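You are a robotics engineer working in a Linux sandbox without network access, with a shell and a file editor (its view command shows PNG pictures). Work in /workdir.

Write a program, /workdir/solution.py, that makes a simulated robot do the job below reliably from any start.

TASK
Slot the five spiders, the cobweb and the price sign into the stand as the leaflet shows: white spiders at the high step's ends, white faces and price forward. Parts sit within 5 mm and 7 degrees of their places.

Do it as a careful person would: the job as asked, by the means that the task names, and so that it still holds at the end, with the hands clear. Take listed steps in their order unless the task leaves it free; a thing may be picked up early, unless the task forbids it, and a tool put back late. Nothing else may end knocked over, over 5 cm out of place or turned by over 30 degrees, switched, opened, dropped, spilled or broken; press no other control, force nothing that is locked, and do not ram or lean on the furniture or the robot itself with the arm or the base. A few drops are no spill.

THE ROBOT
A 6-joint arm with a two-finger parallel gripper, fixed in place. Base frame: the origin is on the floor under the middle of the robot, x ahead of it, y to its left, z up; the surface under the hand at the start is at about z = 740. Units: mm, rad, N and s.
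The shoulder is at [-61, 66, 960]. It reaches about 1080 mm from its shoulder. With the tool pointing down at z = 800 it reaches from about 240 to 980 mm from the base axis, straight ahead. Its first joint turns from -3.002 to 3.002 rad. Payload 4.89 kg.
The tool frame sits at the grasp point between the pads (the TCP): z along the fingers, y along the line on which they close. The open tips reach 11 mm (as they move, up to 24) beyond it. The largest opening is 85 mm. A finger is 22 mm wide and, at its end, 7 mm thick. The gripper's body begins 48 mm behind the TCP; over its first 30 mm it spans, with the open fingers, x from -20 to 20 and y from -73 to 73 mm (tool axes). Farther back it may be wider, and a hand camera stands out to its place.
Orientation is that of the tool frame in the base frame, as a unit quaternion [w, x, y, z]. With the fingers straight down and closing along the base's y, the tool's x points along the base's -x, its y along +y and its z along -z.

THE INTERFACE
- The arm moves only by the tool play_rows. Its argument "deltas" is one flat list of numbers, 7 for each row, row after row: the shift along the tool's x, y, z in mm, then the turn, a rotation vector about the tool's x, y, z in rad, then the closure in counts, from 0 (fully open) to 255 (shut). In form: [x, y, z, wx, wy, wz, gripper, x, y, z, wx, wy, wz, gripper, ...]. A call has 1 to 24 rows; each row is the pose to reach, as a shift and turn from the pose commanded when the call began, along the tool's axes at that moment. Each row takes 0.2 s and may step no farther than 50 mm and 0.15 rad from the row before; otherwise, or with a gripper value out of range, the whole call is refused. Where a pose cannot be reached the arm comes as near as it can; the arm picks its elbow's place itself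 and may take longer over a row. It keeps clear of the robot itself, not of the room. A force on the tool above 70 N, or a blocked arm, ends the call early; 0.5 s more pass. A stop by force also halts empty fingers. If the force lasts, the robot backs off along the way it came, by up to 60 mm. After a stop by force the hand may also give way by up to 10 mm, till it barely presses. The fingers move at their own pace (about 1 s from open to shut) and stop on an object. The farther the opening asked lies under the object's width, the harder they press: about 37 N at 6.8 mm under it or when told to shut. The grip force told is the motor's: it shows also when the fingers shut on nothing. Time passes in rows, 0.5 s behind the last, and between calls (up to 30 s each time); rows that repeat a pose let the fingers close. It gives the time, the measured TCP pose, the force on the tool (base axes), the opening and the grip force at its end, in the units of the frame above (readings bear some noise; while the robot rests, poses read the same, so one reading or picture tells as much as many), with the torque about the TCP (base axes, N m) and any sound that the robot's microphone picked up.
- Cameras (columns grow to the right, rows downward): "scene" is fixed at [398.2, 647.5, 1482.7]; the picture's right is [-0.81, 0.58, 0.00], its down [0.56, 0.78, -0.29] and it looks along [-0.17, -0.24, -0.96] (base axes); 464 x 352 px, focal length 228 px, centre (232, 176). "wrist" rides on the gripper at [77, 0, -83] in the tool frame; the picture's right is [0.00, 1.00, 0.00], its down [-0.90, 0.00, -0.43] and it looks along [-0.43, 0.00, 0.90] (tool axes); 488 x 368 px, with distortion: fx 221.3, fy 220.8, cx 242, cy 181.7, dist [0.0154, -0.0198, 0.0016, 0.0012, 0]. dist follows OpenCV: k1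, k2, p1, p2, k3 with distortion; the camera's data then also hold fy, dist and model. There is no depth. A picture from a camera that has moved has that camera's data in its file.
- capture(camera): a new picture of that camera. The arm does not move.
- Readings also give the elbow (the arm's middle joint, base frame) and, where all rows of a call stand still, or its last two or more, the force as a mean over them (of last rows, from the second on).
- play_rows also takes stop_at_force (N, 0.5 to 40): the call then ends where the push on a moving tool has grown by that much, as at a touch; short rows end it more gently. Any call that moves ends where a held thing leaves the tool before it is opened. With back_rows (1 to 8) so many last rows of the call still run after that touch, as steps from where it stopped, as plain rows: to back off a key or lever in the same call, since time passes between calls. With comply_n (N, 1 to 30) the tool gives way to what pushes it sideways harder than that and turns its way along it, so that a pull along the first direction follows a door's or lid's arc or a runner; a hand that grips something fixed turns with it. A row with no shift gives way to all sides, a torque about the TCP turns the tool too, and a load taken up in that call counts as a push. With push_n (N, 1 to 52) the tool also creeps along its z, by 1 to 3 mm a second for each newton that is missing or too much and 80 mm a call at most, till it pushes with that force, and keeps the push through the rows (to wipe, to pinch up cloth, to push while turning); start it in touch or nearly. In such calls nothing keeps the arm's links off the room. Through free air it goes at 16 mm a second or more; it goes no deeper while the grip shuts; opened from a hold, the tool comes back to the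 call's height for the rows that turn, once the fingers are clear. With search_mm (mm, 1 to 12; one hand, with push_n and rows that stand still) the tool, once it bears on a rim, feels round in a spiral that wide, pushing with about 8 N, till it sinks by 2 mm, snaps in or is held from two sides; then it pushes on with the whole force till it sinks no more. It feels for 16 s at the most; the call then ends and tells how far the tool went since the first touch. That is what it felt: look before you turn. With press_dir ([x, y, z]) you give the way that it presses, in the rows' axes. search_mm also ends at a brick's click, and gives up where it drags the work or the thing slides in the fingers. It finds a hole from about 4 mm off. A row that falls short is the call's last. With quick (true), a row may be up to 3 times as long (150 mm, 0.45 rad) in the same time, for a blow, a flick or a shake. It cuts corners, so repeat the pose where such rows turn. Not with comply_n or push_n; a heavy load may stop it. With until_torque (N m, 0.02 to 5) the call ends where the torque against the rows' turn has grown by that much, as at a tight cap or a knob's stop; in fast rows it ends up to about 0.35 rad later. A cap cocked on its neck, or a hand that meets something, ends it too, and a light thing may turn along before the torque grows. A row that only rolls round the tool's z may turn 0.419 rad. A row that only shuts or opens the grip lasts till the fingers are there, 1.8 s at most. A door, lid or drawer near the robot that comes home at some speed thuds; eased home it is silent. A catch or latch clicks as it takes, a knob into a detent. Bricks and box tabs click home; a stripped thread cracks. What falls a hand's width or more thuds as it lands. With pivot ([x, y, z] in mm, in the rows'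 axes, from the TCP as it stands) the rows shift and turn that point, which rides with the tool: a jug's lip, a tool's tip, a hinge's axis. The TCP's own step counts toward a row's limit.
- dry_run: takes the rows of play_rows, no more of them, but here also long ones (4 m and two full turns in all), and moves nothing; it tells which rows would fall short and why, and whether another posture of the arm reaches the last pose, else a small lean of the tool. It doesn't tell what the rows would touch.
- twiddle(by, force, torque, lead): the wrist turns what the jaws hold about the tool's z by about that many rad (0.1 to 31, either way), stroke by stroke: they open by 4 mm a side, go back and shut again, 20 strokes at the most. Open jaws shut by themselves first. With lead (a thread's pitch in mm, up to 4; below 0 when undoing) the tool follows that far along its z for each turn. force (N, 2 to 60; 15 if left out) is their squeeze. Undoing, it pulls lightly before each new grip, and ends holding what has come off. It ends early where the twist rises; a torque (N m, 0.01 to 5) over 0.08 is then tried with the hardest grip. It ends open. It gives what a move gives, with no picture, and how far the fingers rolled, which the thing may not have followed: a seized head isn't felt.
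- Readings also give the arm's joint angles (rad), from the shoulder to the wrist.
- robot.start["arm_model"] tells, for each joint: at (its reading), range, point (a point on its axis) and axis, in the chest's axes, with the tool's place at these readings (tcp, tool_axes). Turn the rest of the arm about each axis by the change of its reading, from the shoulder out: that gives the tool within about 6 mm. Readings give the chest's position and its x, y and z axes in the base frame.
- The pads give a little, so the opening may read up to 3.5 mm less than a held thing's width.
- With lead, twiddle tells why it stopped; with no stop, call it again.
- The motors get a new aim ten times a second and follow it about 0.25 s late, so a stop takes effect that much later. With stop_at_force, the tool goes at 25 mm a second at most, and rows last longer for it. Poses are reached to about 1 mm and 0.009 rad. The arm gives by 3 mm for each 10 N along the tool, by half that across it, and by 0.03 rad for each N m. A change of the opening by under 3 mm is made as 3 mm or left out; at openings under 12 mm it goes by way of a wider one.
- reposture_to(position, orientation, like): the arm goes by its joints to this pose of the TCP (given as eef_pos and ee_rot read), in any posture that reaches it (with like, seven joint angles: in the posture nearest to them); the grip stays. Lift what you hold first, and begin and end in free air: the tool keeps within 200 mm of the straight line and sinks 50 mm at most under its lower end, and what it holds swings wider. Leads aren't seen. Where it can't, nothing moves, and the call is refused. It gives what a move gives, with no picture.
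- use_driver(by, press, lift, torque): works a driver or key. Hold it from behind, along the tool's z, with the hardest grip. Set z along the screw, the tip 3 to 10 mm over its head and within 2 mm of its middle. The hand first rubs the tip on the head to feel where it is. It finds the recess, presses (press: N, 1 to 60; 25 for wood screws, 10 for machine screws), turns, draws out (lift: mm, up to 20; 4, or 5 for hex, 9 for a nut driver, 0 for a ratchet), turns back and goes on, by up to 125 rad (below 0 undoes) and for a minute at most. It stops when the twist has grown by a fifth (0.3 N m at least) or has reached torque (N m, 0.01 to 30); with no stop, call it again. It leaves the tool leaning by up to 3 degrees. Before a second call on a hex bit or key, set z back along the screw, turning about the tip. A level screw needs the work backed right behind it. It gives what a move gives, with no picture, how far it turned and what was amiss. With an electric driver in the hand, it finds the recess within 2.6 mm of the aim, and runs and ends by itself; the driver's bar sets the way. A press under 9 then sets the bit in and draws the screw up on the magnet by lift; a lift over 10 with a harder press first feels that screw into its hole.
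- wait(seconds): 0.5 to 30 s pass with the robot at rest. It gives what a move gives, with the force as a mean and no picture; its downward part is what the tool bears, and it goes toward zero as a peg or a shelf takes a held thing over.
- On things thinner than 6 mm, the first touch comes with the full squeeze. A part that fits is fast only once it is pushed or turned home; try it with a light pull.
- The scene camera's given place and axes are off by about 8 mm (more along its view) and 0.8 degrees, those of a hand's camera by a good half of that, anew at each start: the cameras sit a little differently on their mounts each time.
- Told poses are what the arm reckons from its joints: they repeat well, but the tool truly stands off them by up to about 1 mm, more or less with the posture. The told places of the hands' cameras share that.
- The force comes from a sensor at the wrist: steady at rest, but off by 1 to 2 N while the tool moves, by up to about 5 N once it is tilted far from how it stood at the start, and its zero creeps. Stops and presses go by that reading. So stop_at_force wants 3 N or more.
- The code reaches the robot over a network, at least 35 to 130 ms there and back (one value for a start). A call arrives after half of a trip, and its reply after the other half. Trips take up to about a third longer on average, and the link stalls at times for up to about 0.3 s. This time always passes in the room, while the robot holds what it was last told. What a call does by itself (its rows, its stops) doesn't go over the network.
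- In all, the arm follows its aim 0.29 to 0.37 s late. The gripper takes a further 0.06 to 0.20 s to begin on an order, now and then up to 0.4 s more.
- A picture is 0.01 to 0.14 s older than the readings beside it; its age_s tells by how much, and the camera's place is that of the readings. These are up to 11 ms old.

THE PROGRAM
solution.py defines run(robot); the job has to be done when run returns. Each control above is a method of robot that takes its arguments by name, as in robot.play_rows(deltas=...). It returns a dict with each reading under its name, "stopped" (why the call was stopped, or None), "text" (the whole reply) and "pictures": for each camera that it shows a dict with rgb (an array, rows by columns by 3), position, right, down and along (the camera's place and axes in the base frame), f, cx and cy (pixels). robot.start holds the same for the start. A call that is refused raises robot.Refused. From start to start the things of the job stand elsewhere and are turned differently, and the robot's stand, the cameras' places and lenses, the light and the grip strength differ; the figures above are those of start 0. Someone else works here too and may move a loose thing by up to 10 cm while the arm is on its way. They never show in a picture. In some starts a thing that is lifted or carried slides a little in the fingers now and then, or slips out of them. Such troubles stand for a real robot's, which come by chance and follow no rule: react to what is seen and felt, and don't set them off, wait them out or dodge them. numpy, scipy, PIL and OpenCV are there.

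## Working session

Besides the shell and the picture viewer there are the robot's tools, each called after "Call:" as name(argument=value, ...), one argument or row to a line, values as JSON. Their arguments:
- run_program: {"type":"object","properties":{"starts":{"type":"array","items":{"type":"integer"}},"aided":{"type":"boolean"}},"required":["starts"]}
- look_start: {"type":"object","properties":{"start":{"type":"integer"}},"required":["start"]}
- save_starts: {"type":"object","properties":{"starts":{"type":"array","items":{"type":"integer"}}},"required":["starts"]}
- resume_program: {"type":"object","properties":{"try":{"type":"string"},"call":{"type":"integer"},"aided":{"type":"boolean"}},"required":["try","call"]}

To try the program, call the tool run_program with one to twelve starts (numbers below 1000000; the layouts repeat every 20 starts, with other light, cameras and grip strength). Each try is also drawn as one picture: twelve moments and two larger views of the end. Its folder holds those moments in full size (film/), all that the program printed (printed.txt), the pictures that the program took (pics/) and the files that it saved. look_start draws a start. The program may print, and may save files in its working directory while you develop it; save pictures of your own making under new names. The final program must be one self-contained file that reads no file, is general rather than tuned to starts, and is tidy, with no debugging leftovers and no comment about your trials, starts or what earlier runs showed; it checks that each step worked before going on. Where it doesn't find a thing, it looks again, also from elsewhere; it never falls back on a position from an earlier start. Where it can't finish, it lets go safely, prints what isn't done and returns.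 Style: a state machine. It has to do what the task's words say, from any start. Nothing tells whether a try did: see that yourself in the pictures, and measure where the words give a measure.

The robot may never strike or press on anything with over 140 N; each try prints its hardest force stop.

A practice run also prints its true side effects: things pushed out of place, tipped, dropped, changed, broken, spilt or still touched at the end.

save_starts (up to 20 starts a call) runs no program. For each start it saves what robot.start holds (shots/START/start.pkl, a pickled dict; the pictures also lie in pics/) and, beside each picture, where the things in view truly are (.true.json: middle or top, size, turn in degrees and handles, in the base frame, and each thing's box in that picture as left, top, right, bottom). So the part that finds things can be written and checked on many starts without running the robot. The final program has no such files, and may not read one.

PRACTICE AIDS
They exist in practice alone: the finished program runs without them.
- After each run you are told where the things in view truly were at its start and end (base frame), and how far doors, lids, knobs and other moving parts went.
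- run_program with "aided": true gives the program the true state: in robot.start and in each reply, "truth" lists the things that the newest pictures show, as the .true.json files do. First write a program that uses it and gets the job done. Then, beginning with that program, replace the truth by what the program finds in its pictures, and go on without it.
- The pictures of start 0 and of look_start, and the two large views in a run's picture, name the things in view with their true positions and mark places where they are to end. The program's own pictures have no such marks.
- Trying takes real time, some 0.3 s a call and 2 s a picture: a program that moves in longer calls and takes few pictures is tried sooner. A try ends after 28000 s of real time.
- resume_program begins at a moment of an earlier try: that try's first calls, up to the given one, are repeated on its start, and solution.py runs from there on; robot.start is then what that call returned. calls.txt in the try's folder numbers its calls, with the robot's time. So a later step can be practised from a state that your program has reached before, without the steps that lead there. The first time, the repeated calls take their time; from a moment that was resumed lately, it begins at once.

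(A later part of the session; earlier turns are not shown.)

```bash
cd /workdir/dev && cat c_shapes.py d_view.py
```

```text
# ---------------------------------------------------------------- the things

STEPS = ((-70.0, -10.0, 19.0), (-10.0, 70.0, 64.0))     # front edge, back edge, height
HALF_LENGTH = 205.0
SLOTS = np.array([[0, 53.7, 64], [0, 13.7, 64], [-137.6, 13.7, 64], [137.6, 13.7, 64],
                  [-105, -42.2, 19], [105, -42.2, 19], [0, -42.2, 19]])
MARKS = SLOTS + [[-0.3, -0.1, 0], [0, 0, 0], [0.5, 0.1, 0], [0.4, 0.1, 0],      # where the slots look darkest
                 [-0.3, 0, 0], [0, 0.1, 0], [-0.1, -0.1, 0]]
SLOT_LENGTHS = np.array([37.0] * 6 + [24.5])
SLOT_DEPTH = 9.8
RAIL_DEPTH, RAIL_HEIGHT = 8.0, 10.0
RAIL_FLOOR = 13.0       # how high above the table a cut-out stands on its board


class Shape:
    """A flat cut-out, drawn from the right half of its outline and of its holes.

    stroke is how wide its solid parts mostly are. But for its tab it looks the same when turned
    about the height hub by a whole turn over sides. waist is a width and its height, where it
    can be pinched by its edges.
    """

    GRAIN = 4           # cells per mm
    LEFT, BOTTOM = -80, -10

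    def __init__(self, half_outline, holes, stroke, hub, sides, waist):
        self.stroke, self.hub, self.waist = stroke, hub, waist
        self.alike = [shift(z=hub) @ turn(Y * 2 * np.pi * side / sides) @ shift(z=-hub) for side in range(sides)]
        half = np.reshape(half_outline, (-1, 2)).astype(float)
        self.outline = np.vstack([half, half[::-1] * [-1, 1]])
        self.height, self.crown = half[:, 1].max(), half[-1, 1]
        self.mask = np.zeros((190 * self.GRAIN, 160 * self.GRAIN + 1), np.uint8)
        self.fill(self.outline, 1)
        for hole in holes:
            for side in (1, -1):
                self.fill(np.reshape(hole, (-1, 2)) * [side, 1], 0)

    def fill(self, polygon, value):
        corners = np.round((polygon - [self.LEFT, self.BOTTOM]) * self.GRAIN).astype(np.int32)
        cv2.fillPoly(self.mask, [corners], value)

    @lru_cache(maxsize=None)
    def template(self, across, up, blur, bottom=12):
        """Points on and round the face, from bottom up, and how much of the face each shows."""
        cover = cv2.GaussianBlur(np.float32(self.mask), (0, 0), blur * self.GRAIN / 2,
                                 sigmaY=blur * self.GRAIN)
        away = cv2.distanceTransform(1 - self.mask, cv2.DIST_L2, 3) / self.GRAIN
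        x, z = np.meshgrid(np.arange(-(75 // across) * across, 76, across), np.arange(bottom, 175, up))
        cells = np.int32((z - self.BOTTOM) * self.GRAIN), np.int32((x - self.LEFT) * self.GRAIN)
        near = away[cells] < 8
        return np.stack([x, 0 * x - 1.5, z], -1)[near], cover[cells][near]

    @lru_cache(maxsize=None)
    def rim(self, spacing):
        """Evenly spaced points along the outline."""
        loop = np.vstack([self.outline, self.outline[:1]])
        way = np.r_[0, np.cumsum(np.linalg.norm(np.diff(loop, axis=0), axis=1))]
        stops = np.arange(0, way[-1], spacing)
        return np.column_stack([np.interp(stops, way, loop[:, 0]), 0 * stops, np.interp(stops, way, loop[:, 1])])


def web_holes():
    """The cobweb's openings: four rings of them between eight spokes."""
    holes = []
    for angle in np.arange(-2, 3) * np.pi / 4:
        out, side = np.array([np.cos(angle), np.sin(angle)]), np.array([-np.sin(angle), np.cos(angle)])
        for inner, outer in ((4, 15), (18, 31), (34, 47), (50, 63.5)):
            holes.append([[0, 98.5] + out * r + side * sign * (r * np.tan(np.pi / 8) - 1.6)
                          for r, sign in ((inner, 1), (outer, 1), (outer, -1), (inner, -1))])
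    return holes


SPIDER = Shape(
    [17.7, 0, 17.7, 9.5, 22, 9.5, 30, 26, 33, 29, 37, 30.7, 42, 31, 48, 29.5, 53, 26, 57, 21.5,
     60, 20.3, 62.5, 22, 63, 25, 61, 29, 55, 35, 48, 38.5, 42, 39.5, 33, 38, 33, 46, 38, 49,
     45, 50, 52, 48.5, 57, 44.5, 60, 42, 63, 43, 64, 46, 62, 50.5, 56, 56, 47, 58.5, 39, 58,
     31, 55, 30, 63, 38, 68.5, 45, 70, 51, 68.5, 56, 65, 59, 64.3, 61.5, 66.5, 61.5, 70, 57, 75,
     51, 78, 45, 78.7, 36, 76.5, 26, 69.3, 20, 75.5, 23, 82, 28, 87, 34, 89, 39, 87.7, 42, 87.7,
     45, 90, 45, 93, 41, 96.5, 34, 98, 27, 96, 20, 90, 15, 83, 12.5, 78.5, 6, 79.5, 0, 80],
    [[2, 55, 5, 63, 13, 66, 20, 63, 24, 55, 21, 48, 15, 44, 13.5, 50, 9, 52.5, 4, 49],
     [0, 21.5, 9, 23, 16, 28, 19.5, 36.5, 0, 34]], 
    stroke=30, hub=50, sides=1, waist=(66, 42.8))
COBWEB = Shape([17.7, 0, 17.7, 9.8, 20, 10, 12, 19, 27.5, 32, 66.5, 71, 66.5, 126, 27.5, 165],
               web_holes(), stroke=8, hub=98.5, sides=8, waist=(40, 4))
SIGN = Shape([11.5, 0, 11.5, 9, 23, 9, 27.2, 10.8, 29, 15, 29, 51, 27.2, 55.2, 23, 57], [],
             stroke=60, hub=33, sides=2, waist=(58, 35))
SHAPES = {"cobweb": COBWEB, "brown spider": SPIDER, "white spider": SPIDER, "price sign": SIGN}


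# ---------------------------------------------------------------- pictures


def ramp(value, low, high):
    return np.clip((value - low) / (high - low), 0, 1).astype(np.float32)


class View:
    """One picture with its camera. mount is how the camera sits off its told place."""

    def __init__(self, picture, mount=np.eye(4)):
        axes = np.column_stack([picture[key] for key in ("right", "down", "along")])
        self.told = shift(*picture["position"]) @ turn(Rotation.from_matrix(axes).as_rotvec())
        self.mount = mount
        self.focal = np.array([picture["f"], picture.get("fy", picture["f"])])
        self.centre = np.array([picture["cx"], picture["cy"]])
        self.dist = np.array(picture.get("dist", np.zeros(5)), float)
        rgb = picture["rgb"].astype(np.float32) + 8
        chroma = np.log(rgb / rgb[..., 1:2])
        grey = (np.abs(chroma).max(2) < 0.2) & (rgb[..., 1] > 60) & (rgb.max(2) < 255)
        self.rgb = rgb / np.exp(np.median(chroma[grey], 0)) if grey.any() else rgb
        soft = cv2.GaussianBlur(self.rgb, (0, 0), 0.7)
        self.light = soft[..., 1]
        self.red, self.blue = np.log(soft[..., 0] / self.light), np.log(soft[..., 2] / self.light)
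        self.purple = ramp(np.minimum(2 * self.red, self.blue), 0.15, 0.35)
        self.marks = self.slot_marks()

    @property
    def pose(self):
        return self.told @ self.mount

    def project(self, points):
        local = apply(inv(self.pose), points)
        flat = np.clip(local[..., :2] / np.maximum(local[..., 2:], 1.0), -2, 2)
        x, y = flat[..., 0], flat[..., 1]
        r = x * x + y * y
        k1, k2, p1, p2, k3 = self.dist
        gain = 1 + r * (k1 + r * (k2 + r * k3))
        bent = np.stack([x * gain + 2 * p1 * x * y + p2 * (r + 2 * x * x),
                         y * gain + 2 * p2 * x * y + p1 * (r + 2 * y * y)], -1)
        return bent * self.focal + self.centre

    def rays(self, pixels):
        flat = ((np.reshape(pixels, (-1, 1, 2)) - self.centre) / self.focal).astype(float)
        flat = cv2.undistortPoints(flat, np.eye(3), self.dist).reshape(-1, 2)
        return np.column_stack([flat, np.ones(len(flat))]) @ self.pose[:3, :3].T

    def on_level(self, pixels, height):
        eye, rays = self.pose[:3, 3], self.rays(pixels)
        return eye + rays * ((height - eye[2]) / rays[:, 2:])

    def sample(self, layer, points):
        """A layer's values where these points show; 0 outside the picture."""
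        u, v = np.moveaxis(self.project(points), -1, 0)
        return map_coordinates(layer, [v, u], order=1)

    def slot_marks(self):
        """Pixels and darkness of each dark mark that lies within purple."""
        blue = self.rgb[..., 2]
        dark = 1 - blue / cv2.morphologyEx(blue, cv2.MORPH_CLOSE, np.ones((13, 13)))
        count, labels, stats, _ = cv2.connectedComponentsWithStats(np.uint8(dark > 0.3))
        marks = []
        for label in range(1, count):
            left, top, width, height, area = stats[label]
            box = np.s_[top - 4:top + height + 4, left - 4:left + width + 4]
            if not 10 <= area <= 900 or labels[box].shape != (height + 8, width + 8):
                continue
            mark = np.uint8(labels[box] == label)
            near, far = (cv2.dilate(mark, np.ones((size, size))) > 0 for size in (3, 7))
            if (self.purple[box][far & ~near] > 0.35).mean() > 0.95:
                v, u = np.nonzero(near)
                marks.append((np.column_stack([u + left - 4, v + top - 4]),
                              np.maximum(dark[box][near] - 0.08, 0)))
        return marks

    def measure_mark(self, mark, height):
        """Middle, direction and length of a mark on a level."""
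        pixels, darkness = mark
        points = self.on_level(pixels, height)
        weights = darkness * apply(inv(self.pose), points)[:, 2] ** 3
        middle = np.average(points, 0, weights)
        spread, axes = np.linalg.eigh(np.cov(points[:, :2].T, aweights=weights, ddof=0))
        length = np.sqrt(12 * (spread[1] - spread[0]) + 9)
        return middle, np.arctan2(axes[1, 1], axes[0, 1]), length


# ---------------------------------------------------------------- finding the stand


def step_points(inset, spacing):
    """Points on the steps' tops."""
    return np.array([[x, y, z] for front, back, z in STEPS
                     for x in np.linspace(inset - HALF_LENGTH, HALF_LENGTH - inset, spacing)
                     for y in np.linspace(front + inset, back - inset, 5)])


def stand_agreement(view, stand):
    """Purple on the steps' tops counts for a pose, anything grey there against it."""
    grey = ramp(view.light, 60, 90) * ramp(np.abs(view.blue), 0.25, 0.15)
    return view.sample(view.purple - 2 * grey, apply(stand, step_points(4, 30))).mean()


def match_slots(view, stand, reach):
    """Slot number and pixel of each slot that shows within reach of where it should."""
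    places, matches = apply(stand, MARKS), []
    for mark in view.marks:
        slot = np.linalg.norm(view.project(places) - mark[0].mean(0), axis=1).argmin()
        middle, direction, length = view.measure_mark(mark, places[slot, 2])
        if (np.linalg.norm(middle - places[slot]) < reach and abs(length - SLOT_LENGTHS[slot]) < 3
                and abs(np.sin(direction - yaw_of(stand))) < 0.15):
            matches.append((slot, view.project(middle)))
    return matches


def guess_stand(view, table):
    """Tries each mark as each slot, and gives the pose that explains the picture best."""
    best, best_score = None, 0.25
    for mark in view.marks:
        for slot, length in zip(SLOTS, SLOT_LENGTHS):
            middle, direction, seen = view.measure_mark(mark, table + slot[2])
            for yaw in (direction, direction + np.pi) if abs(seen - length) < 4 else ():
                stand = upright(*middle, yaw) @ shift(*-slot)
                score = stand_agreement(view, stand)
                if score > 0.2:
                    score += 0.1 * (len(match_slots(view, stand, 10)) - 1)
                if score > best_score:
                    best, best_score = stand, score
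    return best


def edge_turn(view, stand):
    """How far the steps' long outer edges are turned against a pose; None if too little shows."""
    xs, ys = np.meshgrid(np.arange(-190, 191, 5.0), np.arange(-8, 8.1, 0.5), indexing="ij")
    slopes = []
    for edge, outward, height in ((STEPS[0][0], -1, STEPS[0][2]), (STEPS[1][1], 1, STEPS[1][2])):
        points = apply(stand, np.stack([xs, edge + outward * ys, 0 * xs + height], -1))
        purple, light = view.sample(view.purple, points), view.sample(view.light, points)
        good = (purple[:, :4].min(1) > 0.9) & (purple[:, -4:].max(1) < 0.1) & (light[:, -1] > 0)
        if good.sum() > 20:
            slopes.append(siegelslopes(outward * purple[good].sum(1) / 2, xs[good, 0])[0])
    return np.mean(slopes) if slopes else None


def fit_stand(view, stand, slot):
    """Corrects a pose by the slots that show, to fit best at this one. None if none shows."""
    matches = match_slots(view, stand, 6)
    if not matches:
        return None
    slots = MARKS[[number for number, _ in matches]]
    seen = np.array([view.on_level(pixel, stand[2, 3] + SLOTS[number, 2])[0] for number, pixel in matches])
    if np.ptp(slots[:, 0]) > 90:
        twist = np.polyfit(slots[:, 0], (apply(inv(stand), seen) - slots)[:, 1], 1)[0]
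    else:
        twist = edge_turn(view, stand) or 0.0
    stand = stand @ turn(Z * twist)
    weights = 1 / (40 + np.linalg.norm(slots - SLOTS[slot], axis=1))
    return shift(*np.average(seen - apply(stand, slots), 0, weights)) @ stand


def spot_stand(view):
    """Roughly where the largest purple patch of a picture lies; None if there is none."""
    count, labels, stats, _ = cv2.connectedComponentsWithStats(
        cv2.morphologyEx(np.uint8(view.purple > 0.5), cv2.MORPH_CLOSE, np.ones((7, 7))))
    if count < 2:
        return None
    v, u = np.nonzero(labels == 1 + stats[1:, 4].argmax())
    points = view.on_level(np.column_stack([u, v]), TABLE + 45)
    middle, size, _ = cv2.minAreaRect(np.float32(points[:, :2]))
    return np.r_[middle, TABLE] if 150 < max(size) < 550 else None


def calibrate(views, stand):
    """Fits the camera's mount and the stand's pose to slots seen from many sides.

    Gives both, or None if the pictures do not agree.
    """
    values = np.r_[np.zeros(6), stand[:3, 3], yaw_of(stand)]

    def unpack(values):
        for view in views:
            view.mount = shift(*values[:3]) @ turn(values[3:6])
        return views[0].mount, upright(*values[6:])

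    def errors(values):
        places = apply(unpack(values)[1], MARKS)
        misses = [view.project(places[slot]) - pixel for view, slot, pixel in seen]
        return np.r_[np.ravel(misses), values[:3] / 30, values[3:6] * 10, (values[8] - TABLE) / 30]

    for reach in (20, 5, 2):
        stand = unpack(values)[1]
        seen = [(view, *match) for view in views for match in match_slots(view, stand, reach)]
        values = least_squares(errors, values, loss="soft_l1", f_scale=0.3, x_scale="jac").x
    trace('cal', len(views), len(seen), np.std(errors(values)).round(2), values.tolist())  #D
    agreed = len({id(view) for view, _, _ in seen}) == len(views) > 3 and len(seen) > 2.4 * len(views)
    return unpack(values) if agreed else None
```

```bash
cd /workdir/dev && cat e_parts.py
```

```text
# ---------------------------------------------------------------- finding the cut-outs

LIKE_ENOUGH = {"cobweb": 0.45, "brown spider": 0.55, "white spider": 0.55, "price sign": 0.7}
SURE = {"cobweb": 0.42, "brown spider": 0.6, "white spider": 0.6, "price sign": 0.8}
FOUND = 0.7             # for one that fell, seen from several sides


def face_layer(view, kind):
    """The picture as one number that is high on this kind's face."""
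    red, _, blue = np.moveaxis(view.rgb, -1, 0)
    return blue if kind == "white spider" else red - blue


def likeness(values, cover):
    values, cover = values - values.mean(), cover - cover.mean()
    return values @ cover / (np.linalg.norm(cover) * np.sqrt(values @ values + 9 * len(values)))


def face_value(view, layer, kind, pose):
    """A layer's usual value on the face of a cut-out at pose."""
    points, cover = SHAPES[kind].template(2, 2, 1.5)
    return np.median(view.sample(layer, apply(pose, points[cover > 0.85 * cover.max()])))


def telling_layer(view, kind, pose):
    """The mix of a picture's colours that best tells the face at pose from what is round it."""
    tints = view.red / 0.12, view.blue / 0.15, np.log(view.light) / 0.7
    unlike = sum((tint - face_value(view, tint, kind, pose)) ** 2 for tint in tints)
    layers = np.array([100 / (1 + unlike), *np.moveaxis(view.rgb, -1, 0)], np.float32)
    points, cover = SHAPES[kind].template(2, 2, 1.5)
    values = np.array([view.sample(layer, apply(pose, points)) for layer in layers])
    spread = np.cov(values, cover)
    mix = np.linalg.solve(spread[:4, :4] + 20 * np.eye(4), spread[:4, 4])
    return np.tensordot(mix / (np.linalg.norm(mix) + 1e-9), layers, 1)


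def right_colour(view, kind, pose):
    red, blue = (face_value(view, layer, kind, pose) for layer in (view.red, view.blue))
    return {"cobweb": blue < -0.08 and red < 0.45, "white spider": abs(blue) < 0.3 and red < 0.15,
            "brown spider": blue < -0.3 and 0.15 < red < 0.6, "price sign": blue < -0.5 and red < 0.3}[kind]


def agreement(sights, kind, pose, blur):
    """How well a cut-out at pose fits these sights, each a view and a layer of its picture."""
    points, cover = SHAPES[kind].template(2, 2, blur, 12 if pose[2, 2] > 0.97 else -6)     # rails hide the tab
    points = apply(pose, points)
    eyes = np.array([view.pose[:3, 3] for view, _ in sights]) - points.mean(0)
    facing = np.maximum(-eyes @ pose[:3, 1] / np.linalg.norm(eyes, axis=1), 0.2)
    return np.average([likeness(view.sample(layer, points), cover) for view, layer in sights], weights=facing)


def fit_part(sights, kind, pose, free, level=0.0):
    """Shifts and turns a cut-out, about these of its six axes at a level, till it fits the sights."""
    scale, pivot = np.array([1, 1, 1, 0.015, 0.015, 0.015]), shift(z=level)
    for blur in (3.0, 1.5):
        soft = [(view, cv2.GaussianBlur(layer, (0, 0), blur / 3)) for view, layer in sights]

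        def moved(values):
            six = np.zeros(6)
            six[list(free)] = values
            return pose @ pivot @ shift(*six[:3]) @ turn((six * scale)[3:]) @ inv(pivot)

        def cost(values):
            return 2e-4 * values @ values - agreement(soft, kind, moved(values), blur)

        simplex = np.vstack([np.zeros(len(free)), np.eye(len(free)) * blur / 2])
        best = minimize(cost, simplex[0], method="Nelder-Mead",
                        options={"initial_simplex": simplex, "xatol": 0.03, "fatol": 1e-3})
        pose = moved(best.x)
    return pose, -best.fun


def refit_part(views, kind, pose, free, level=0.0):
    """Fits a cut-out that is already near pose by the colour that its face has there."""
    for _ in range(2):
        pose, score = fit_part([(view, telling_layer(view, kind, pose)) for view in views], kind, pose, free, level)
    return pose, score


def rail_yaw(view, pose):
    """Which way the empty rails run, round a cut-out that stands alone on its board."""
    x, y = np.meshgrid(np.arange(-34, 35, 2.0), np.arange(-40, 140, 0.4))
    grid, layer = np.stack([x, y, 0 * x + RAIL_DEPTH], -1), np.log(view.rgb[..., 2])
    yaws = yaw_of(pose) + rad(np.arange(-4, 4, 0.1))
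    edges = [np.diff(view.sample(layer, apply(upright(*pose[:3, 3], yaw), grid)), axis=0) for yaw in yaws]
    sharpness = (np.clip(edges, -0.15, 0.15).mean(2) ** 2).sum(1)
    return yaws[uniform_filter1d(sharpness, 5).argmax()]


def scan_parts(view, kind, middle, reach, lean=0.0, cell=2.5):
    """Slides a cut-out on its foot, leant back by so much, over a square round middle.

    Gives the best poses.
    """
    points, cover = SHAPES[kind].template(5, 5 if kind == "cobweb" else 7, 3.0)
    leant = turn(X * -lean)
    points = apply(leant, points)
    cover = (cover - cover.mean()) / np.linalg.norm(cover - cover.mean())
    count, border = 2 * int(reach / cell), int(np.hypot(*points.T[:2]).max() / cell) + 2
    line = (np.arange(count + 2 * border) - count / 2 - border) * cell
    ground = np.stack([*np.meshgrid(line, line, indexing="ij"), np.zeros((len(line),) * 2)], -1) + middle
    layer = cv2.GaussianBlur(face_layer(view, kind), (0, 0), 0.8)
    levels = {z: view.sample(layer, ground + Z * z) for z in set(points[:, 2])}
    squares = {z: level * level for z, level in levels.items()}
    ground = ground[border:-border, border:-border]
    to_eye = view.pose[:3, 3] - ground
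    best, best_yaw = np.zeros((2, count, count))
    for yaw in rad(np.arange(0, 360, 4)):
        facing = -to_eye @ (turn(Z * yaw) @ leant)[:3, 1] > (0.7 if lean else 0.15) * to_eye[..., 2]
        if facing.mean() < 0.05:
            continue
        total, square, match = np.zeros((3, count, count), np.float32)
        steps = np.round(apply(turn(Z * yaw), points)[:, :2] / cell).astype(int) + border
        for (i, j), z, weight in zip(steps, points[:, 2], cover):
            window = np.s_[i:i + count, j:j + count]
            total += levels[z][window]
            square += squares[z][window]
            match += weight * levels[z][window]
        score = facing * match / np.sqrt(np.abs(square - total ** 2 / len(cover)) + 25 * len(cover))
        best_yaw[score > best] = yaw
        best = np.maximum(best, score)
    peaks = np.argwhere((best == cv2.dilate(best, np.ones((11, 11)))) & (best > 0.25))
    peaks = sorted(map(tuple, peaks), key=lambda peak: -best[peak])[:8]
    return [upright(*ground[peak], best_yaw[peak]) @ leant for peak in peaks]


def find_parts(view, middle, reach, kinds):
    """The standing cut-outs that a picture shows round middle: score, kind and pose of each."""
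    found = []
    for kind in kinds:
        for guess in scan_parts(view, kind, middle, reach):
            pose, score = fit_part([(view, face_layer(view, kind))], kind, guess, (0, 1, 5))
            if score > LIKE_ENOUGH[kind] and right_colour(view, kind, pose):
                found.append((score, kind, pose))
    return found


def scan_fallen(view, layer, shape, middle, reach, cell=3.0):
    """Slides a cut-out, turned and tilted every way, over a square round middle.

    Gives the best poses of its middle, with the face that shows as its front.
    """
    line = np.arange(-reach - 90, reach + 90, cell)
    x, y = np.meshgrid(line, line)
    image = view.sample(layer, np.stack([x, y, 0 * x], -1) + middle)
    image += 6 * (-1) ** np.indices(image.shape).sum(0)     # keeps plain ground from matching
    mask = cv2.GaussianBlur(np.float32(shape.mask), (0, 0), 1.5 * shape.GRAIN)
    centre = np.array([-shape.LEFT, shape.height / 2 - shape.BOTTOM]) * shape.GRAIN
    ray = (middle - view.pose[:3, 3]) / (middle - view.pose[:3, 3])[2]
    found = []
    spins = np.linspace(0, 2 * np.pi / len(shape.alike), max(6, 30 // len(shape.alike)), endpoint=False)
    for tilt, count, base in ((0, 1, 0), (0, 1, 20), (0, 1, 64), (12, 6, 5), (27, 8, 5), (45, 10, 10), (62, 12, 10)):
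        above = view.pose[2, 3] - middle[2]
        scale = above / (above - base - np.sin(rad(tilt)) * shape.height / 2) / cell
        for toward, spin in product(np.arange(count) * 2 * np.pi / count, spins):
            lie = turn(turn(Z * toward)[:3, 0] * rad(tilt)) @ turn(Z * spin) @ turn(X * -np.pi / 2)
            flat = (lie[:2, [0, 2]] - np.outer(ray[:2], lie[2, [0, 2]])) * scale
            half = np.int32(np.abs((shape.outline - [0, shape.height / 2]) @ flat.T).max(0) + 3)
            warp = np.column_stack([flat / shape.GRAIN, half - flat @ centre / shape.GRAIN])
            scores = cv2.matchTemplate(image, cv2.warpAffine(mask, warp, 2 * half + 1), cv2.TM_CCOEFF_NORMED)
            _, score, _, corner = cv2.minMaxLoc(scores)
            if abs(np.linalg.det(flat / scale)) > 0.4:
                found.append((score, shift(*middle + np.r_[line[corner + half], 0]) @ lie))
    poses = []
    for _, pose in sorted(found, key=lambda entry: -entry[0])[:150]:
        if all(np.abs(pose - other)[:3].dot([1, 1, 1, 0.03]).max() > 0.9 for other in poses):
            poses.append(pose)
    return poses[:12]


def lying_guesses(views, kind, middle, reach):
    """Score, sights and pose of each way that a cut-out may lie round middle."""
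    shape = SHAPES[kind]
    brush = np.ones((shape.stroke + 1,) * 2)
    for face in ("brown spider", "white spider"):       # by its tint, and by its brightness
        layers = [cv2.morphologyEx(face_layer(view, face), cv2.MORPH_TOPHAT, brush) for view in views]
        sights = [(view, cv2.GaussianBlur(layer, (0, 0), 1.0)) for view, layer in zip(views, layers)]
        for view, layer in sights:
            for pose in scan_fallen(view, layer, shape, middle, reach):
                ray = (pose - view.pose)[:3, 3] / (pose - view.pose)[2, 3]
                poses = [shift(*ray * height) @ pose @ shift(z=-shape.height / 2) for height in range(0, 115, 6)]
                scores = [agreement(sights, kind, pose, 3.0) for pose in poses]
                yield max(scores), sights, poses[np.argmax(scores)]


def leaning_guesses(views, kind, middle, reach):
    """Score, sights and pose of each way that a cut-out may lean steeply round middle."""
    sights = [(view, cv2.GaussianBlur(face_layer(view, kind), (0, 0), 1.0)) for view in views]
    for view, lean in product(views, rad(np.arange(8, 57, 4))):
        for pose in scan_parts(view, kind, middle + Z * RAIL_FLOOR, reach / 2, lean)[:3]:
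            yield agreement(sights, kind, pose, 3.0), sights, pose


def find_fallen(views, kind, middle, reach, others):
    """Score and pose of a cut-out lying or leaning round middle, other than those at known poses."""
    shape, best = SHAPES[kind], (0.0, None)
    hub = shift(z=shape.hub)
    for guesses in (lying_guesses, leaning_guesses):
        fresh = [guess for guess in guesses(views, kind, middle, reach)
                 if all(np.linalg.norm(((guess[2] - other) @ hub)[:3, 3]) > 15 for other in others)]
        for first, sights, pose in sorted(fresh, key=lambda guess: -guess[0])[:8]:
            pose, _ = fit_part(sights, kind, pose, range(6), shape.hub)
            sights = [(view, telling_layer(view, kind, pose)) for view in views]
            pose = max((pose @ alike for alike in shape.alike), key=lambda pose: agreement(sights, kind, pose, 3.0))
            pose, score = refit_part(views, kind, pose, range(6), shape.hub)
            trace('    cand', round(first, 2), round(score, 2), (pose @ hub)[:3, 3], np.degrees(np.arccos(-pose[2, 1])).round())  #D
            if score > best[0] and all(np.linalg.norm(((pose - other) @ hub)[:3, 3]) > 15 for other in others):
                best = score, pose
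            if best[0] > 0.8:
                return best
    return best


def measure_held(view, shape, pose):
    """How far a held cut-out, seen edge-on over purple, lies off a pose, along its x.

    It shows as a dark band, and the band's end tells. None if that is unclear.
    """
    eye = apply(inv(pose), view.pose[:3, 3])
    side = -np.sign((pose[:3, 0] @ view.pose[:3, 1]))       # the picture's top is at this side

    def bearings(points):
        return np.arctan2(side * (points[:, 0] - eye[0]), eye[2] - points[:, 2])

    rim = shape.rim(0.25)
    end = rim[bearings(rim).argmax()]
    distance = np.hypot(*(end - eye)[::2])
    angles = bearings(rim).max() + np.arange(-22, 22, 0.2) / distance
    ys = np.arange(-10, 10.1, 0.2)
    fan = np.column_stack([eye[0] + side * distance * np.sin(angles), 0 * angles,
                           eye[2] - distance * np.cos(angles)])
    points = apply(pose, fan[:, None] + ys[:, None] * Y)
    blue, purple = view.sample(view.rgb[..., 2], points), view.sample(view.purple, points)
    dark = np.clip(1 - blue / np.maximum(grey_closing(blue, (1, 45), mode="nearest"), 1), 0, 1)
    column = uniform_filter1d(dark[:90].mean(0), 15).argmax()
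    if not 25 <= column < len(ys) - 25:
        return None
    along = dark[:, column - 4:column + 5].mean(1)
    last = np.cumsum(along - 0.3).argmax()
    if not 30 <= last < len(along) - 20:
        return None
    core = blue[last - 15:last + 15, column - 4:column + 5].mean(1)
    inside, outside = core[:5].mean(), core[-5:].mean()
    if inside > 0.6 * outside or purple[last + 14, column] < 0.5:
        return None
    angle = np.interp(last - 15.5 + ((outside - core) / (outside - inside)).sum(), range(len(angles)), angles)
    return side * (side * (eye[0] - rim[:, 0]) + np.tan(angle) * (eye[2] - rim[:, 2])).min()
```

Call:
run_program(
  starts=[34,39,29,30,32,35,38,28,20,23,24,26],
  aided=true,
)

```text
start 34: the program ran to its end; ended at 692 s after 405 calls; force stops 0; side effects: none; picture: runs/035_start34/film.png
truly, at the start (base frame, mm): stepped display stand middle [378.0, 347.0, 772.0], turned 53.0 degrees; brown display spider middle [107.0, 618.0, 803.0], turned -55.0 degrees; brown display spider middle [518.0, 168.0, 803.0], turned -70.0 degrees; brown display spider middle [631.0, 208.0, 803.0], turned -70.0 degrees; white display spider middle [156.0, 653.0, 803.0], turned -55.0 degrees; white display spider middle [574.0, 188.0, 803.0], turned -70.0 degrees; cobweb cutout middle [203.0, 686.0, 836.0], turned -55.0 degrees; spider and cobweb board middle [132.0, 636.0, 751.0], turned -55.0 degrees; dust cap middle [18.0, 810.0, 760.0], turned -45.0 degrees
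truly, at the end (base frame, mm): stepped display stand middle [378.0, 347.0, 772.0], turned 53.0 degrees; brown display spider middle [107.0, 619.0, 803.0], turned -55.0 degrees; brown display spider middle [367.0, 355.0, 844.0], turned 53.0 degrees; brown display spider middle [631.0, 209.0, 803.0], turned -70.0 degrees; white display spider middle [225.0, 692.0, 759.0], turned -43.0 degrees; white display spider middle [284.0, 245.0, 844.0], turned 53.0 degrees; cobweb cutout middle [335.0, 379.0, 877.0], turned 53.0 degrees; spider and cobweb board middle [132.0, 636.0, 751.0], turned -55.0 degrees; air nozzle middle [110.0, 902.0, 775.0], turned -45.0 degrees; lens parts board middle [39.0, 880.0, 751.0], turned -45.0 degrees; lens tube middle [60.0, 951.0, 775.0], turned -45.0 degrees; spider leaflet middle [582.0, 684.0, 873.0], turned -41.0 degrees
carry: it slipped out of the fingers
survey: too many tries to find the cut-outs
survey: too many tries to find the cut-outs
survey: too many tries to find the cut-outs
survey: too many tries to find the cut-outs
Not done: no white spider is in slot 4.
Not done: no brown spider is in slot 5.
Not done: no brown spider is in slot 6.
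Not done: no price sign is in slot 7.

start 39: the program ran to its end; ended at 576 s after 329 calls; force stops 0; side effects: none; picture: runs/035_start39/film.png
truly, at the start (base frame, mm): stepped display stand middle [351.0, 427.0, 772.0], turned -7.0 degrees; brown display spider middle [118.0, 643.0, 803.0], turned -51.0 degrees; brown display spider middle [574.0, 174.0, 803.0], turned -47.0 degrees; brown display spider middle [662.0, 256.0, 803.0], turned -47.0 degrees; white display spider middle [164.0, 681.0, 803.0], turned -51.0 degrees; white display spider middle [618.0, 215.0, 803.0], turned -47.0 degrees; cobweb cutout middle [209.0, 717.0, 836.0], turned -51.0 degrees; price sign middle [530.0, 133.0, 782.0], turned -47.0 degrees; spider and cobweb board middle [141.0, 662.0, 751.0], turned -51.0 degrees; dust cap middle [53.0, 845.0, 760.0], turned -45.0 degrees
truly, at the end (base frame, mm): stepped display stand middle [351.0, 427.0, 772.0], turned -7.0 degrees; brown display spider middle [241.0, 399.0, 799.0], turned -7.0 degrees; brown display spider middle [353.0, 443.0, 844.0], turned -7.0 degrees; brown display spider middle [449.0, 372.0, 799.0], turned -7.0 degrees; white display spider middle [216.0, 459.0, 844.0], turned -7.0 degrees; white display spider middle [489.0, 424.0, 844.0], turned -7.0 degrees; cobweb cutout middle [358.0, 481.0, 877.0], turned -8.0 degrees; price sign middle [345.0, 386.0, 778.0], turned -7.0 degrees; spider and price board middle [598.0, 197.0, 751.0], turned -47.0 degrees
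All seven cut-outs are in their slots.

start 29: the program ran to its end; ended at 588 s after 397 calls; force stops 0; side effects: none; picture: runs/035_start29/film.png
truly, at the start (base frame, mm): stepped display stand middle [290.0, 418.0, 772.0], turned -6.0 degrees; brown display spider middle [6.0, 629.0, 803.0], turned -50.0 degrees; brown display spider middle [490.0, 163.0, 803.0], turned -47.0 degrees; brown display spider middle [577.0, 246.0, 803.0], turned -47.0 degrees; white display spider middle [52.0, 668.0, 803.0], turned -50.0 degrees; white display spider middle [533.0, 204.0, 803.0], turned -47.0 degrees; cobweb cutout middle [97.0, 705.0, 836.0], turned -50.0 degrees; price sign middle [446.0, 122.0, 782.0], turned -47.0 degrees; spider and price board middle [511.0, 184.0, 751.0], turned -47.0 degrees; folded orange t-shirt middle [717.0, 32.0, 771.0], turned -44.0 degrees
truly, at the end (base frame, mm): stepped display stand middle [290.0, 418.0, 772.0], turned -6.0 degrees; brown display spider middle [390.0, 365.0, 799.0], turned -7.0 degrees; brown display spider middle [181.0, 388.0, 799.0], turned -6.0 degrees; brown display spider middle [292.0, 432.0, 844.0], turned -6.0 degrees; white display spider middle [155.0, 448.0, 844.0], turned -6.0 degrees; white display spider middle [428.0, 417.0, 844.0], turned -7.0 degrees; cobweb cutout middle [296.0, 469.0, 877.0], turned -6.0 degrees; price sign middle [285.0, 377.0, 778.0], turned -6.0 degrees; spider and price board middle [511.0, 184.0, 751.0], turned -47.0 degrees
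All seven cut-outs are in their slots.

start 30: the program ran to its end; ended at 565 s after 330 calls; force stops 0; side effects: none; picture: runs/035_start30/film.png
truly, at the start (base frame, mm): stepped display stand middle [476.0, 168.0, 772.0], turned -147.0 degrees; brown display spider middle [395.0, 519.0, 803.0], turned -94.0 degrees; brown display spider middle [456.0, -189.0, 803.0], turned -71.0 degrees; brown display spider middle [569.0, -150.0, 803.0], turned -71.0 degrees; white display spider middle [455.0, 515.0, 803.0], turned -94.0 degrees; white display spider middle [512.0, -169.0, 803.0], turned -71.0 degrees; cobweb cutout middle [513.0, 511.0, 836.0], turned -94.0 degrees; price sign middle [399.0, -208.0, 782.0], turned -71.0 degrees; spider leaflet middle [816.0, 175.0, 873.0], turned -95.0 degrees; spider and price board middle [484.0, -179.0, 751.0], turned -71.0 degrees
truly, at the end (base frame, mm): stepped display stand middle [476.0, 168.0, 772.0], turned -147.0 degrees; brown display spider middle [485.0, 155.0, 844.0], turned -147.0 degrees; brown display spider middle [365.0, 146.0, 799.0], turned -147.0 degrees; brown display spider middle [540.0, 261.0, 799.0], turned -147.0 degrees; white display spider middle [599.0, 232.0, 844.0], turned -147.0 degrees; white display spider middle [368.0, 81.0, 844.0], turned -147.0 degrees; cobweb cutout middle [504.0, 125.0, 877.0], turned -147.0 degrees; price sign middle [453.0, 203.0, 778.0], turned -147.0 degrees; spider and cobweb board middle [426.0, 517.0, 751.0], turned -94.0 degrees; spider leaflet middle [816.0, 175.0, 873.0], turned -95.0 degrees
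All seven cut-outs are in their slots.

start 32: the program ran to its end; ended at 629 s after 335 calls; force stops 0; side effects: none; picture: runs/035_start32/film.png
truly, at the start (base frame, mm): stepped display stand middle [387.0, 426.0, 772.0], turned -172.0 degrees; brown display spider middle [151.0, 647.0, 803.0], turned -57.0 degrees; brown display spider middle [553.0, 150.0, 803.0], turned -74.0 degrees; brown display spider middle [668.0, 183.0, 803.0], turned -74.0 degrees; white display spider middle [201.0, 680.0, 803.0], turned -57.0 degrees; white display spider middle [611.0, 166.0, 803.0], turned -74.0 degrees; cobweb cutout middle [249.0, 711.0, 836.0], turned -57.0 degrees; price sign middle [495.0, 133.0, 782.0], turned -74.0 degrees; spider and cobweb board middle [176.0, 663.0, 751.0], turned -57.0 degrees
truly, at the end (base frame, mm): stepped display stand middle [387.0, 426.0, 772.0], turned -172.0 degrees; brown display spider middle [485.0, 482.0, 799.0], turned -172.0 degrees; brown display spider middle [389.0, 412.0, 844.0], turned -172.0 degrees; brown display spider middle [277.0, 452.0, 799.0], turned -172.0 degrees; white display spider middle [252.0, 392.0, 844.0], turned -172.0 degrees; white display spider middle [525.0, 431.0, 844.0], turned -172.0 degrees; cobweb cutout middle [394.0, 375.0, 877.0], turned -172.0 degrees; price sign middle [381.0, 467.0, 778.0], turned -172.0 degrees; spider leaflet middle [603.0, 719.0, 873.0], turned -38.0 degrees; spider and cobweb board middle [175.0, 663.0, 751.0], turned -57.0 degrees
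All seven cut-outs are in their slots.

start 35: the program ran to its end; ended at 577 s after 332 calls; force stops 0; side effects: none; picture: runs/035_start35/film.png
truly, at the start (base frame, mm): stepped display stand middle [385.0, 470.0, 772.0], turned 12.0 degrees; brown display spider middle [161.0, 645.0, 803.0], turned -46.0 degrees; brown display spider middle [635.0, 225.0, 803.0], turned -43.0 degrees; brown display spider middle [717.0, 313.0, 803.0], turned -43.0 degrees; white display spider middle [204.0, 687.0, 803.0], turned -46.0 degrees; white display spider middle [676.0, 269.0, 803.0], turned -43.0 degrees; cobweb cutout middle [245.0, 727.0, 836.0], turned -46.0 degrees; price sign middle [594.0, 182.0, 782.0], turned -43.0 degrees; spider and cobweb board middle [182.0, 666.0, 751.0], turned -46.0 degrees; dust cap middle [124.0, 845.0, 760.0], turned -45.0 degrees; focus lens middle [170.0, 891.0, 763.0], turned -45.0 degrees; spacer ring middle [74.0, 894.0, 764.0], turned -45.0 degrees; air nozzle middle [216.0, 937.0, 775.0], turned -45.0 degrees
truly, at the end (base frame, mm): stepped display stand middle [385.0, 470.0, 772.0], turned 12.0 degrees; brown display spider middle [497.0, 450.0, 799.0], turned 12.0 degrees; brown display spider middle [382.0, 484.0, 844.0], turned 12.0 degrees; brown display spider middle [291.0, 408.0, 799.0], turned 12.0 degrees; white display spider middle [248.0, 456.0, 844.0], turned 12.0 degrees; white display spider middle [517.0, 512.0, 844.0], turned 11.0 degrees; cobweb cutout middle [374.0, 526.0, 877.0], turned 12.0 degrees; price sign middle [394.0, 429.0, 778.0], turned 12.0 degrees; spider and price board middle [657.0, 249.0, 751.0], turned -43.0 degrees; spider and cobweb board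 middle [183.0, 667.0, 751.0], turned -46.0 degrees
All seven cut-outs are in their slots.

start 38: the program ran to its end; ended at 657 s after 393 calls; force stops 0; side effects: none; picture: runs/035_start38/film.png
truly, at the start (base frame, mm): stepped display stand middle [380.0, 492.0, 772.0], turned 68.0 degrees; brown display spider middle [128.0, 691.0, 803.0], turned -71.0 degrees; brown display spider middle [558.0, 253.0, 803.0], turned -53.0 degrees; brown display spider middle [654.0, 325.0, 803.0], turned -53.0 degrees; white display spider middle [185.0, 710.0, 803.0], turned -71.0 degrees; white display spider middle [606.0, 289.0, 803.0], turned -53.0 degrees; cobweb cutout middle [240.0, 729.0, 836.0], turned -71.0 degrees; price sign middle [510.0, 217.0, 782.0], turned -53.0 degrees
truly, at the end (base frame, mm): stepped display stand middle [380.0, 492.0, 772.0], turned 68.0 degrees; brown display spider middle [366.0, 498.0, 844.0], turned 68.0 degrees; brown display spider middle [379.0, 378.0, 799.0], turned 67.0 degrees; brown display spider middle [459.0, 573.0, 799.0], turned 68.0 degrees; white display spider middle [315.0, 370.0, 844.0], turned 68.0 degrees; white display spider middle [420.0, 624.0, 844.0], turned 68.0 degrees; cobweb cutout middle [330.0, 512.0, 877.0], turned 68.0 degrees; price sign middle [419.0, 475.0, 778.0], turned 67.0 degrees; spider and price board middle [582.0, 271.0, 751.0], turned -53.0 degrees; spider leaflet middle [645.0, 725.0, 873.0], turned -43.0 degrees; orange t-shirt middle [855.0, 415.0, 772.0], its own corners (two of the hem, then the upper outer ends) [[802.0, 356.0, 741.0], [847.0, 413.0, 741.0], [959.0, 381.0, 741.0], [762.0, 431.0, 741.0]], the middle of its top edge [930.0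, 459.0, 745.0], 21% lying open
carry: it slipped out of the fingers
All seven cut-outs are in their slots.

start 28: the program ran to its end; ended at 655 s after 383 calls; force stops 0; side effects: none; picture: runs/035_start28/film.png
truly, at the start (base frame, mm): stepped display stand middle [408.0, 556.0, 772.0], turned 78.0 degrees; brown display spider middle [172.0, 723.0, 803.0], turned -39.0 degrees; brown display spider middle [624.0, 228.0, 803.0], turned -54.0 degrees; brown display spider middle [722.0, 298.0, 803.0], turned -54.0 degrees; white display spider middle [210.0, 770.0, 803.0], turned -39.0 degrees; white display spider middle [673.0, 263.0, 803.0], turned -54.0 degrees; cobweb cutout middle [247.0, 814.0, 836.0], turned -39.0 degrees; price sign middle [575.0, 193.0, 782.0], turned -54.0 degrees
truly, at the end (base frame, mm): stepped display stand middle [408.0, 556.0, 772.0], turned 78.0 degrees; brown display spider middle [394.0, 559.0, 844.0], turned 78.0 degrees; brown display spider middle [427.0, 445.0, 799.0], turned 78.0 degrees; brown display spider middle [470.0, 650.0, 799.0], turned 78.0 degrees; white display spider middle [365.0, 424.0, 844.0], turned 78.0 degrees; white display spider middle [422.0, 694.0, 844.0], turned 78.0 degrees; cobweb cutout middle [355.0, 567.0, 877.0], turned 78.0 degrees; price sign middle [448.0, 547.0, 778.0], turned 78.0 degrees; spider leaflet middle [673.0, 787.0, 873.0], turned -44.0 degrees; spider and price board middle [648.0, 245.0, 751.0], turned -54.0 degrees; orange t-shirt middle [890.0, 451.0, 772.0], its own corners (two of the hem, then the upper outer ends) [[838.0, 391.0, 741.0], [882.0, 449.0, 741.0], [994.0, 416.0, 741.0], [797.0, 466.0, 741.0]], the middle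 of its top edge [965.0, 494.0, 745.0], 21% lying open
carry: it slipped out of the fingers
All seven cut-outs are in their slots.

start 20: the program ran to its end; ended at 613 s after 353 calls; force stops 0; side effects: none; picture: runs/035_start20/film.png
truly, at the start (base frame, mm): stepped display stand middle [332.0, 474.0, 772.0], turned 124.0 degrees; brown display spider middle [18.0, 661.0, 803.0], turned -40.0 degrees; brown display spider middle [517.0, 192.0, 803.0], turned -54.0 degrees; brown display spider middle [614.0, 262.0, 803.0], turned -54.0 degrees; white display spider middle [56.0, 707.0, 803.0], turned -40.0 degrees; white display spider middle [565.0, 227.0, 803.0], turned -54.0 degrees; cobweb cutout middle [93.0, 751.0, 836.0], turned -40.0 degrees; price sign middle [468.0, 157.0, 782.0], turned -54.0 degrees; spider and cobweb board middle [37.0, 684.0, 751.0], turned -40.0 degrees; dust cap middle [-18.0, 845.0, 760.0], turned -45.0 degrees; focus lens middle [28.0, 891.0, 763.0], turned -45.0 degrees; spacer ring middle [-67.0, 894.0, 764.0], turned -45.0 degrees; air nozzle middle [74.0, 937.0, 775.0], turned -45.0 degrees; lens parts board middle [4.0, 916.0, 751.0], turned -45.0 degrees
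truly, at the end (base frame, mm): stepped display stand middle [332.0, 474.0, 772.0], turned 124.0 degrees; brown display spider middle [319.0, 465.0, 844.0], turned 124.0 degrees; brown display spider middle [426.0, 410.0, 799.0], turned 124.0 degrees; brown display spider middle [309.0, 585.0, 799.0], turned 124.0 degrees; white display spider middle [244.0, 581.0, 844.0], turned 124.0 degrees; white display spider middle [398.0, 352.0, 844.0], turned 124.0 degrees; cobweb cutout middle [287.0, 444.0, 877.0], turned 124.0 degrees; price sign middle [367.0, 497.0, 778.0], turned 124.0 degrees; spider leaflet middle [526.0, 704.0, 873.0], turned -66.0 degrees; orange t-shirt middle [749.0, 380.0, 772.0], its own corners (two of the hem, then the upper outer ends) [[696.0, 321.0, 741.0], [741.0, 378.0, 741.0], [853.0, 345.0, 741.0], [656.0, 396.0, 741.0]], the middle of its top edge [824.0, 423.0, 745.0], 21% lying open; spider and price board middle [540.0, 208.0, 751.0], turned -54.0 degrees
All seven cut-outs are in their slots.

start 23: the program ran to its end; ended at 573 s after 366 calls; force stops 0; side effects: none; picture: runs/035_start23/film.png
truly, at the start (base frame, mm): stepped display stand middle [335.0, 406.0, 772.0], turned 42.0 degrees; brown display spider middle [22.0, 604.0, 803.0], turned -41.0 degrees; brown display spider middle [526.0, 149.0, 803.0], turned -42.0 degrees; brown display spider middle [606.0, 239.0, 803.0], turned -42.0 degrees; white display spider middle [61.0, 649.0, 803.0], turned -41.0 degrees; white display spider middle [566.0, 194.0, 803.0], turned -42.0 degrees; cobweb cutout middle [99.0, 693.0, 836.0], turned -41.0 degrees; price sign middle [486.0, 105.0, 782.0], turned -42.0 degrees; spider and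 cobweb board middle [41.0, 627.0, 751.0], turned -41.0 degrees; dust cap middle [18.0, 810.0, 760.0], turned -45.0 degrees; spacer ring middle [-32.0, 859.0, 764.0], turned -45.0 degrees; focus lens middle [64.0, 856.0, 763.0], turned -45.0 degrees
truly, at the end (base frame, mm): stepped display stand middle [335.0, 406.0, 772.0], turned 42.0 degrees; brown display spider middle [441.0, 445.0, 799.0], turned 42.0 degrees; brown display spider middle [284.0, 305.0, 799.0], turned 41.0 degrees; brown display spider middle [325.0, 417.0, 844.0], turned 42.0 degrees; white display spider middle [429.0, 509.0, 844.0], turned 41.0 degrees; white display spider middle [222.0, 325.0, 844.0], turned 41.0 degrees; cobweb cutout middle [299.0, 447.0, 877.0], turned 42.0 degrees; price sign middle [363.0, 375.0, 778.0], turned 42.0 degrees; spider and price board middle [546.0, 171.0, 751.0], turned -42.0 degrees; orange t-shirt middle [784.0, 345.0, 772.0], its own corners (two of the hem, then the upper outer ends) [[731.0, 285.0, 741.0], [776.0, 343.0, 741.0], [888.0, 310.0, 741.0], [691.0, 360.0, 741.0]], the middle of its top edge [859.0, 388.0, 745.0], 21% lying open; spider leaflet middle [609.0, 686.0, 873.0], turned -51.0 degrees
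All seven cut-outs are in their slots.

start 24: the program ran to its end; ended at 607 s after 340 calls; force stops 0; side effects: none; picture: runs/035_start24/film.png
truly, at the start (base frame, mm): stepped display stand middle [395.0, 449.0, 772.0], turned -43.0 degrees; brown display spider middle [54.0, 630.0, 803.0], turned -46.0 degrees; brown display spider middle [532.0, 124.0, 803.0], turned -60.0 degrees; brown display spider middle [635.0, 185.0, 803.0], turned -60.0 degrees; white display spider middle [97.0, 671.0, 803.0], turned -46.0 degrees; white display spider middle [583.0, 154.0, 803.0], turned -60.0 degrees; cobweb cutout middle [139.0, 711.0, 836.0], turned -46.0 degrees; price sign middle [480.0, 93.0, 782.0], turned -60.0 degrees; spider and cobweb board middle [75.0, 650.0, 751.0], turned -46.0 degrees; dust cap middle [18.0, 810.0, 760.0], turned -45.0 degrees
truly, at the end (base frame, mm): stepped display stand middle [395.0, 449.0, 772.0], turned -43.0 degrees; brown display spider middle [289.0, 490.0, 799.0], turned -43.0 degrees; brown display spider middle [444.0, 348.0, 799.0], turned -42.0 degrees; brown display spider middle [405.0, 461.0, 844.0], turned -43.0 degrees; white display spider middle [303.0, 553.0, 844.0], turned -43.0 degrees; white display spider middle [506.0, 366.0, 844.0], turned -43.0 degrees; cobweb cutout middle [433.0, 491.0, 877.0], turned -43.0 degrees; price sign middle [366.0, 418.0, 778.0], turned -42.0 degrees; spider and price board middle [558.0, 139.0, 751.0], turned -60.0 degrees; spider leaflet middle [590.0, 656.0, 873.0], turned -35.0 degrees; spider and cobweb board middle [76.0, 651.0, 751.0], turned -47.0 degrees
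All seven cut-outs are in their slots.

start 26: the program ran to its end; ended at 558 s after 326 calls; force stops 0; side effects: none; picture: runs/035_start26/film.png
truly, at the start (base frame, mm): stepped display stand middle [510.0, 456.0, 772.0], turned -48.0 degrees; brown display spider middle [227.0, 631.0, 803.0], turned -32.0 degrees; brown display spider middle [663.0, 117.0, 803.0], turned -44.0 degrees; brown display spider middle [747.0, 203.0, 803.0], turned -44.0 degrees; white display spider middle [259.0, 681.0, 803.0], turned -32.0 degrees; white display spider middle [705.0, 160.0, 803.0], turned -44.0 degrees; cobweb cutout middle [290.0, 730.0, 836.0], turned -32.0 degrees; price sign middle [621.0, 74.0, 782.0], turned -44.0 degrees
truly, at the end (base frame, mm): stepped display stand middle [510.0, 456.0, 772.0], turned -48.0 degrees; brown display spider middle [408.0, 506.0, 799.0], turned -48.0 degrees; brown display spider middle [548.0, 349.0, 799.0], turned -48.0 degrees; brown display spider middle [520.0, 465.0, 844.0], turned -48.0 degrees; white display spider middle [428.0, 568.0, 844.0], turned -48.0 degrees; white display spider middle [611.0, 362.0, 844.0], turned -48.0 degrees; cobweb cutout middle [550.0, 491.0, 877.0], turned -48.0 degrees; price sign middle [478.0, 427.0, 778.0], turned -49.0 degrees; spider and cobweb board middle [243.0, 655.0, 751.0], turned -33.0 degrees; spider and price board middle [684.0, 139.0, 751.0], turned -45.0 degrees; spider leaflet middle [745.0, 660.0, 873.0], turned -32.0 degrees
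All seven cut-outs are in their slots.
```

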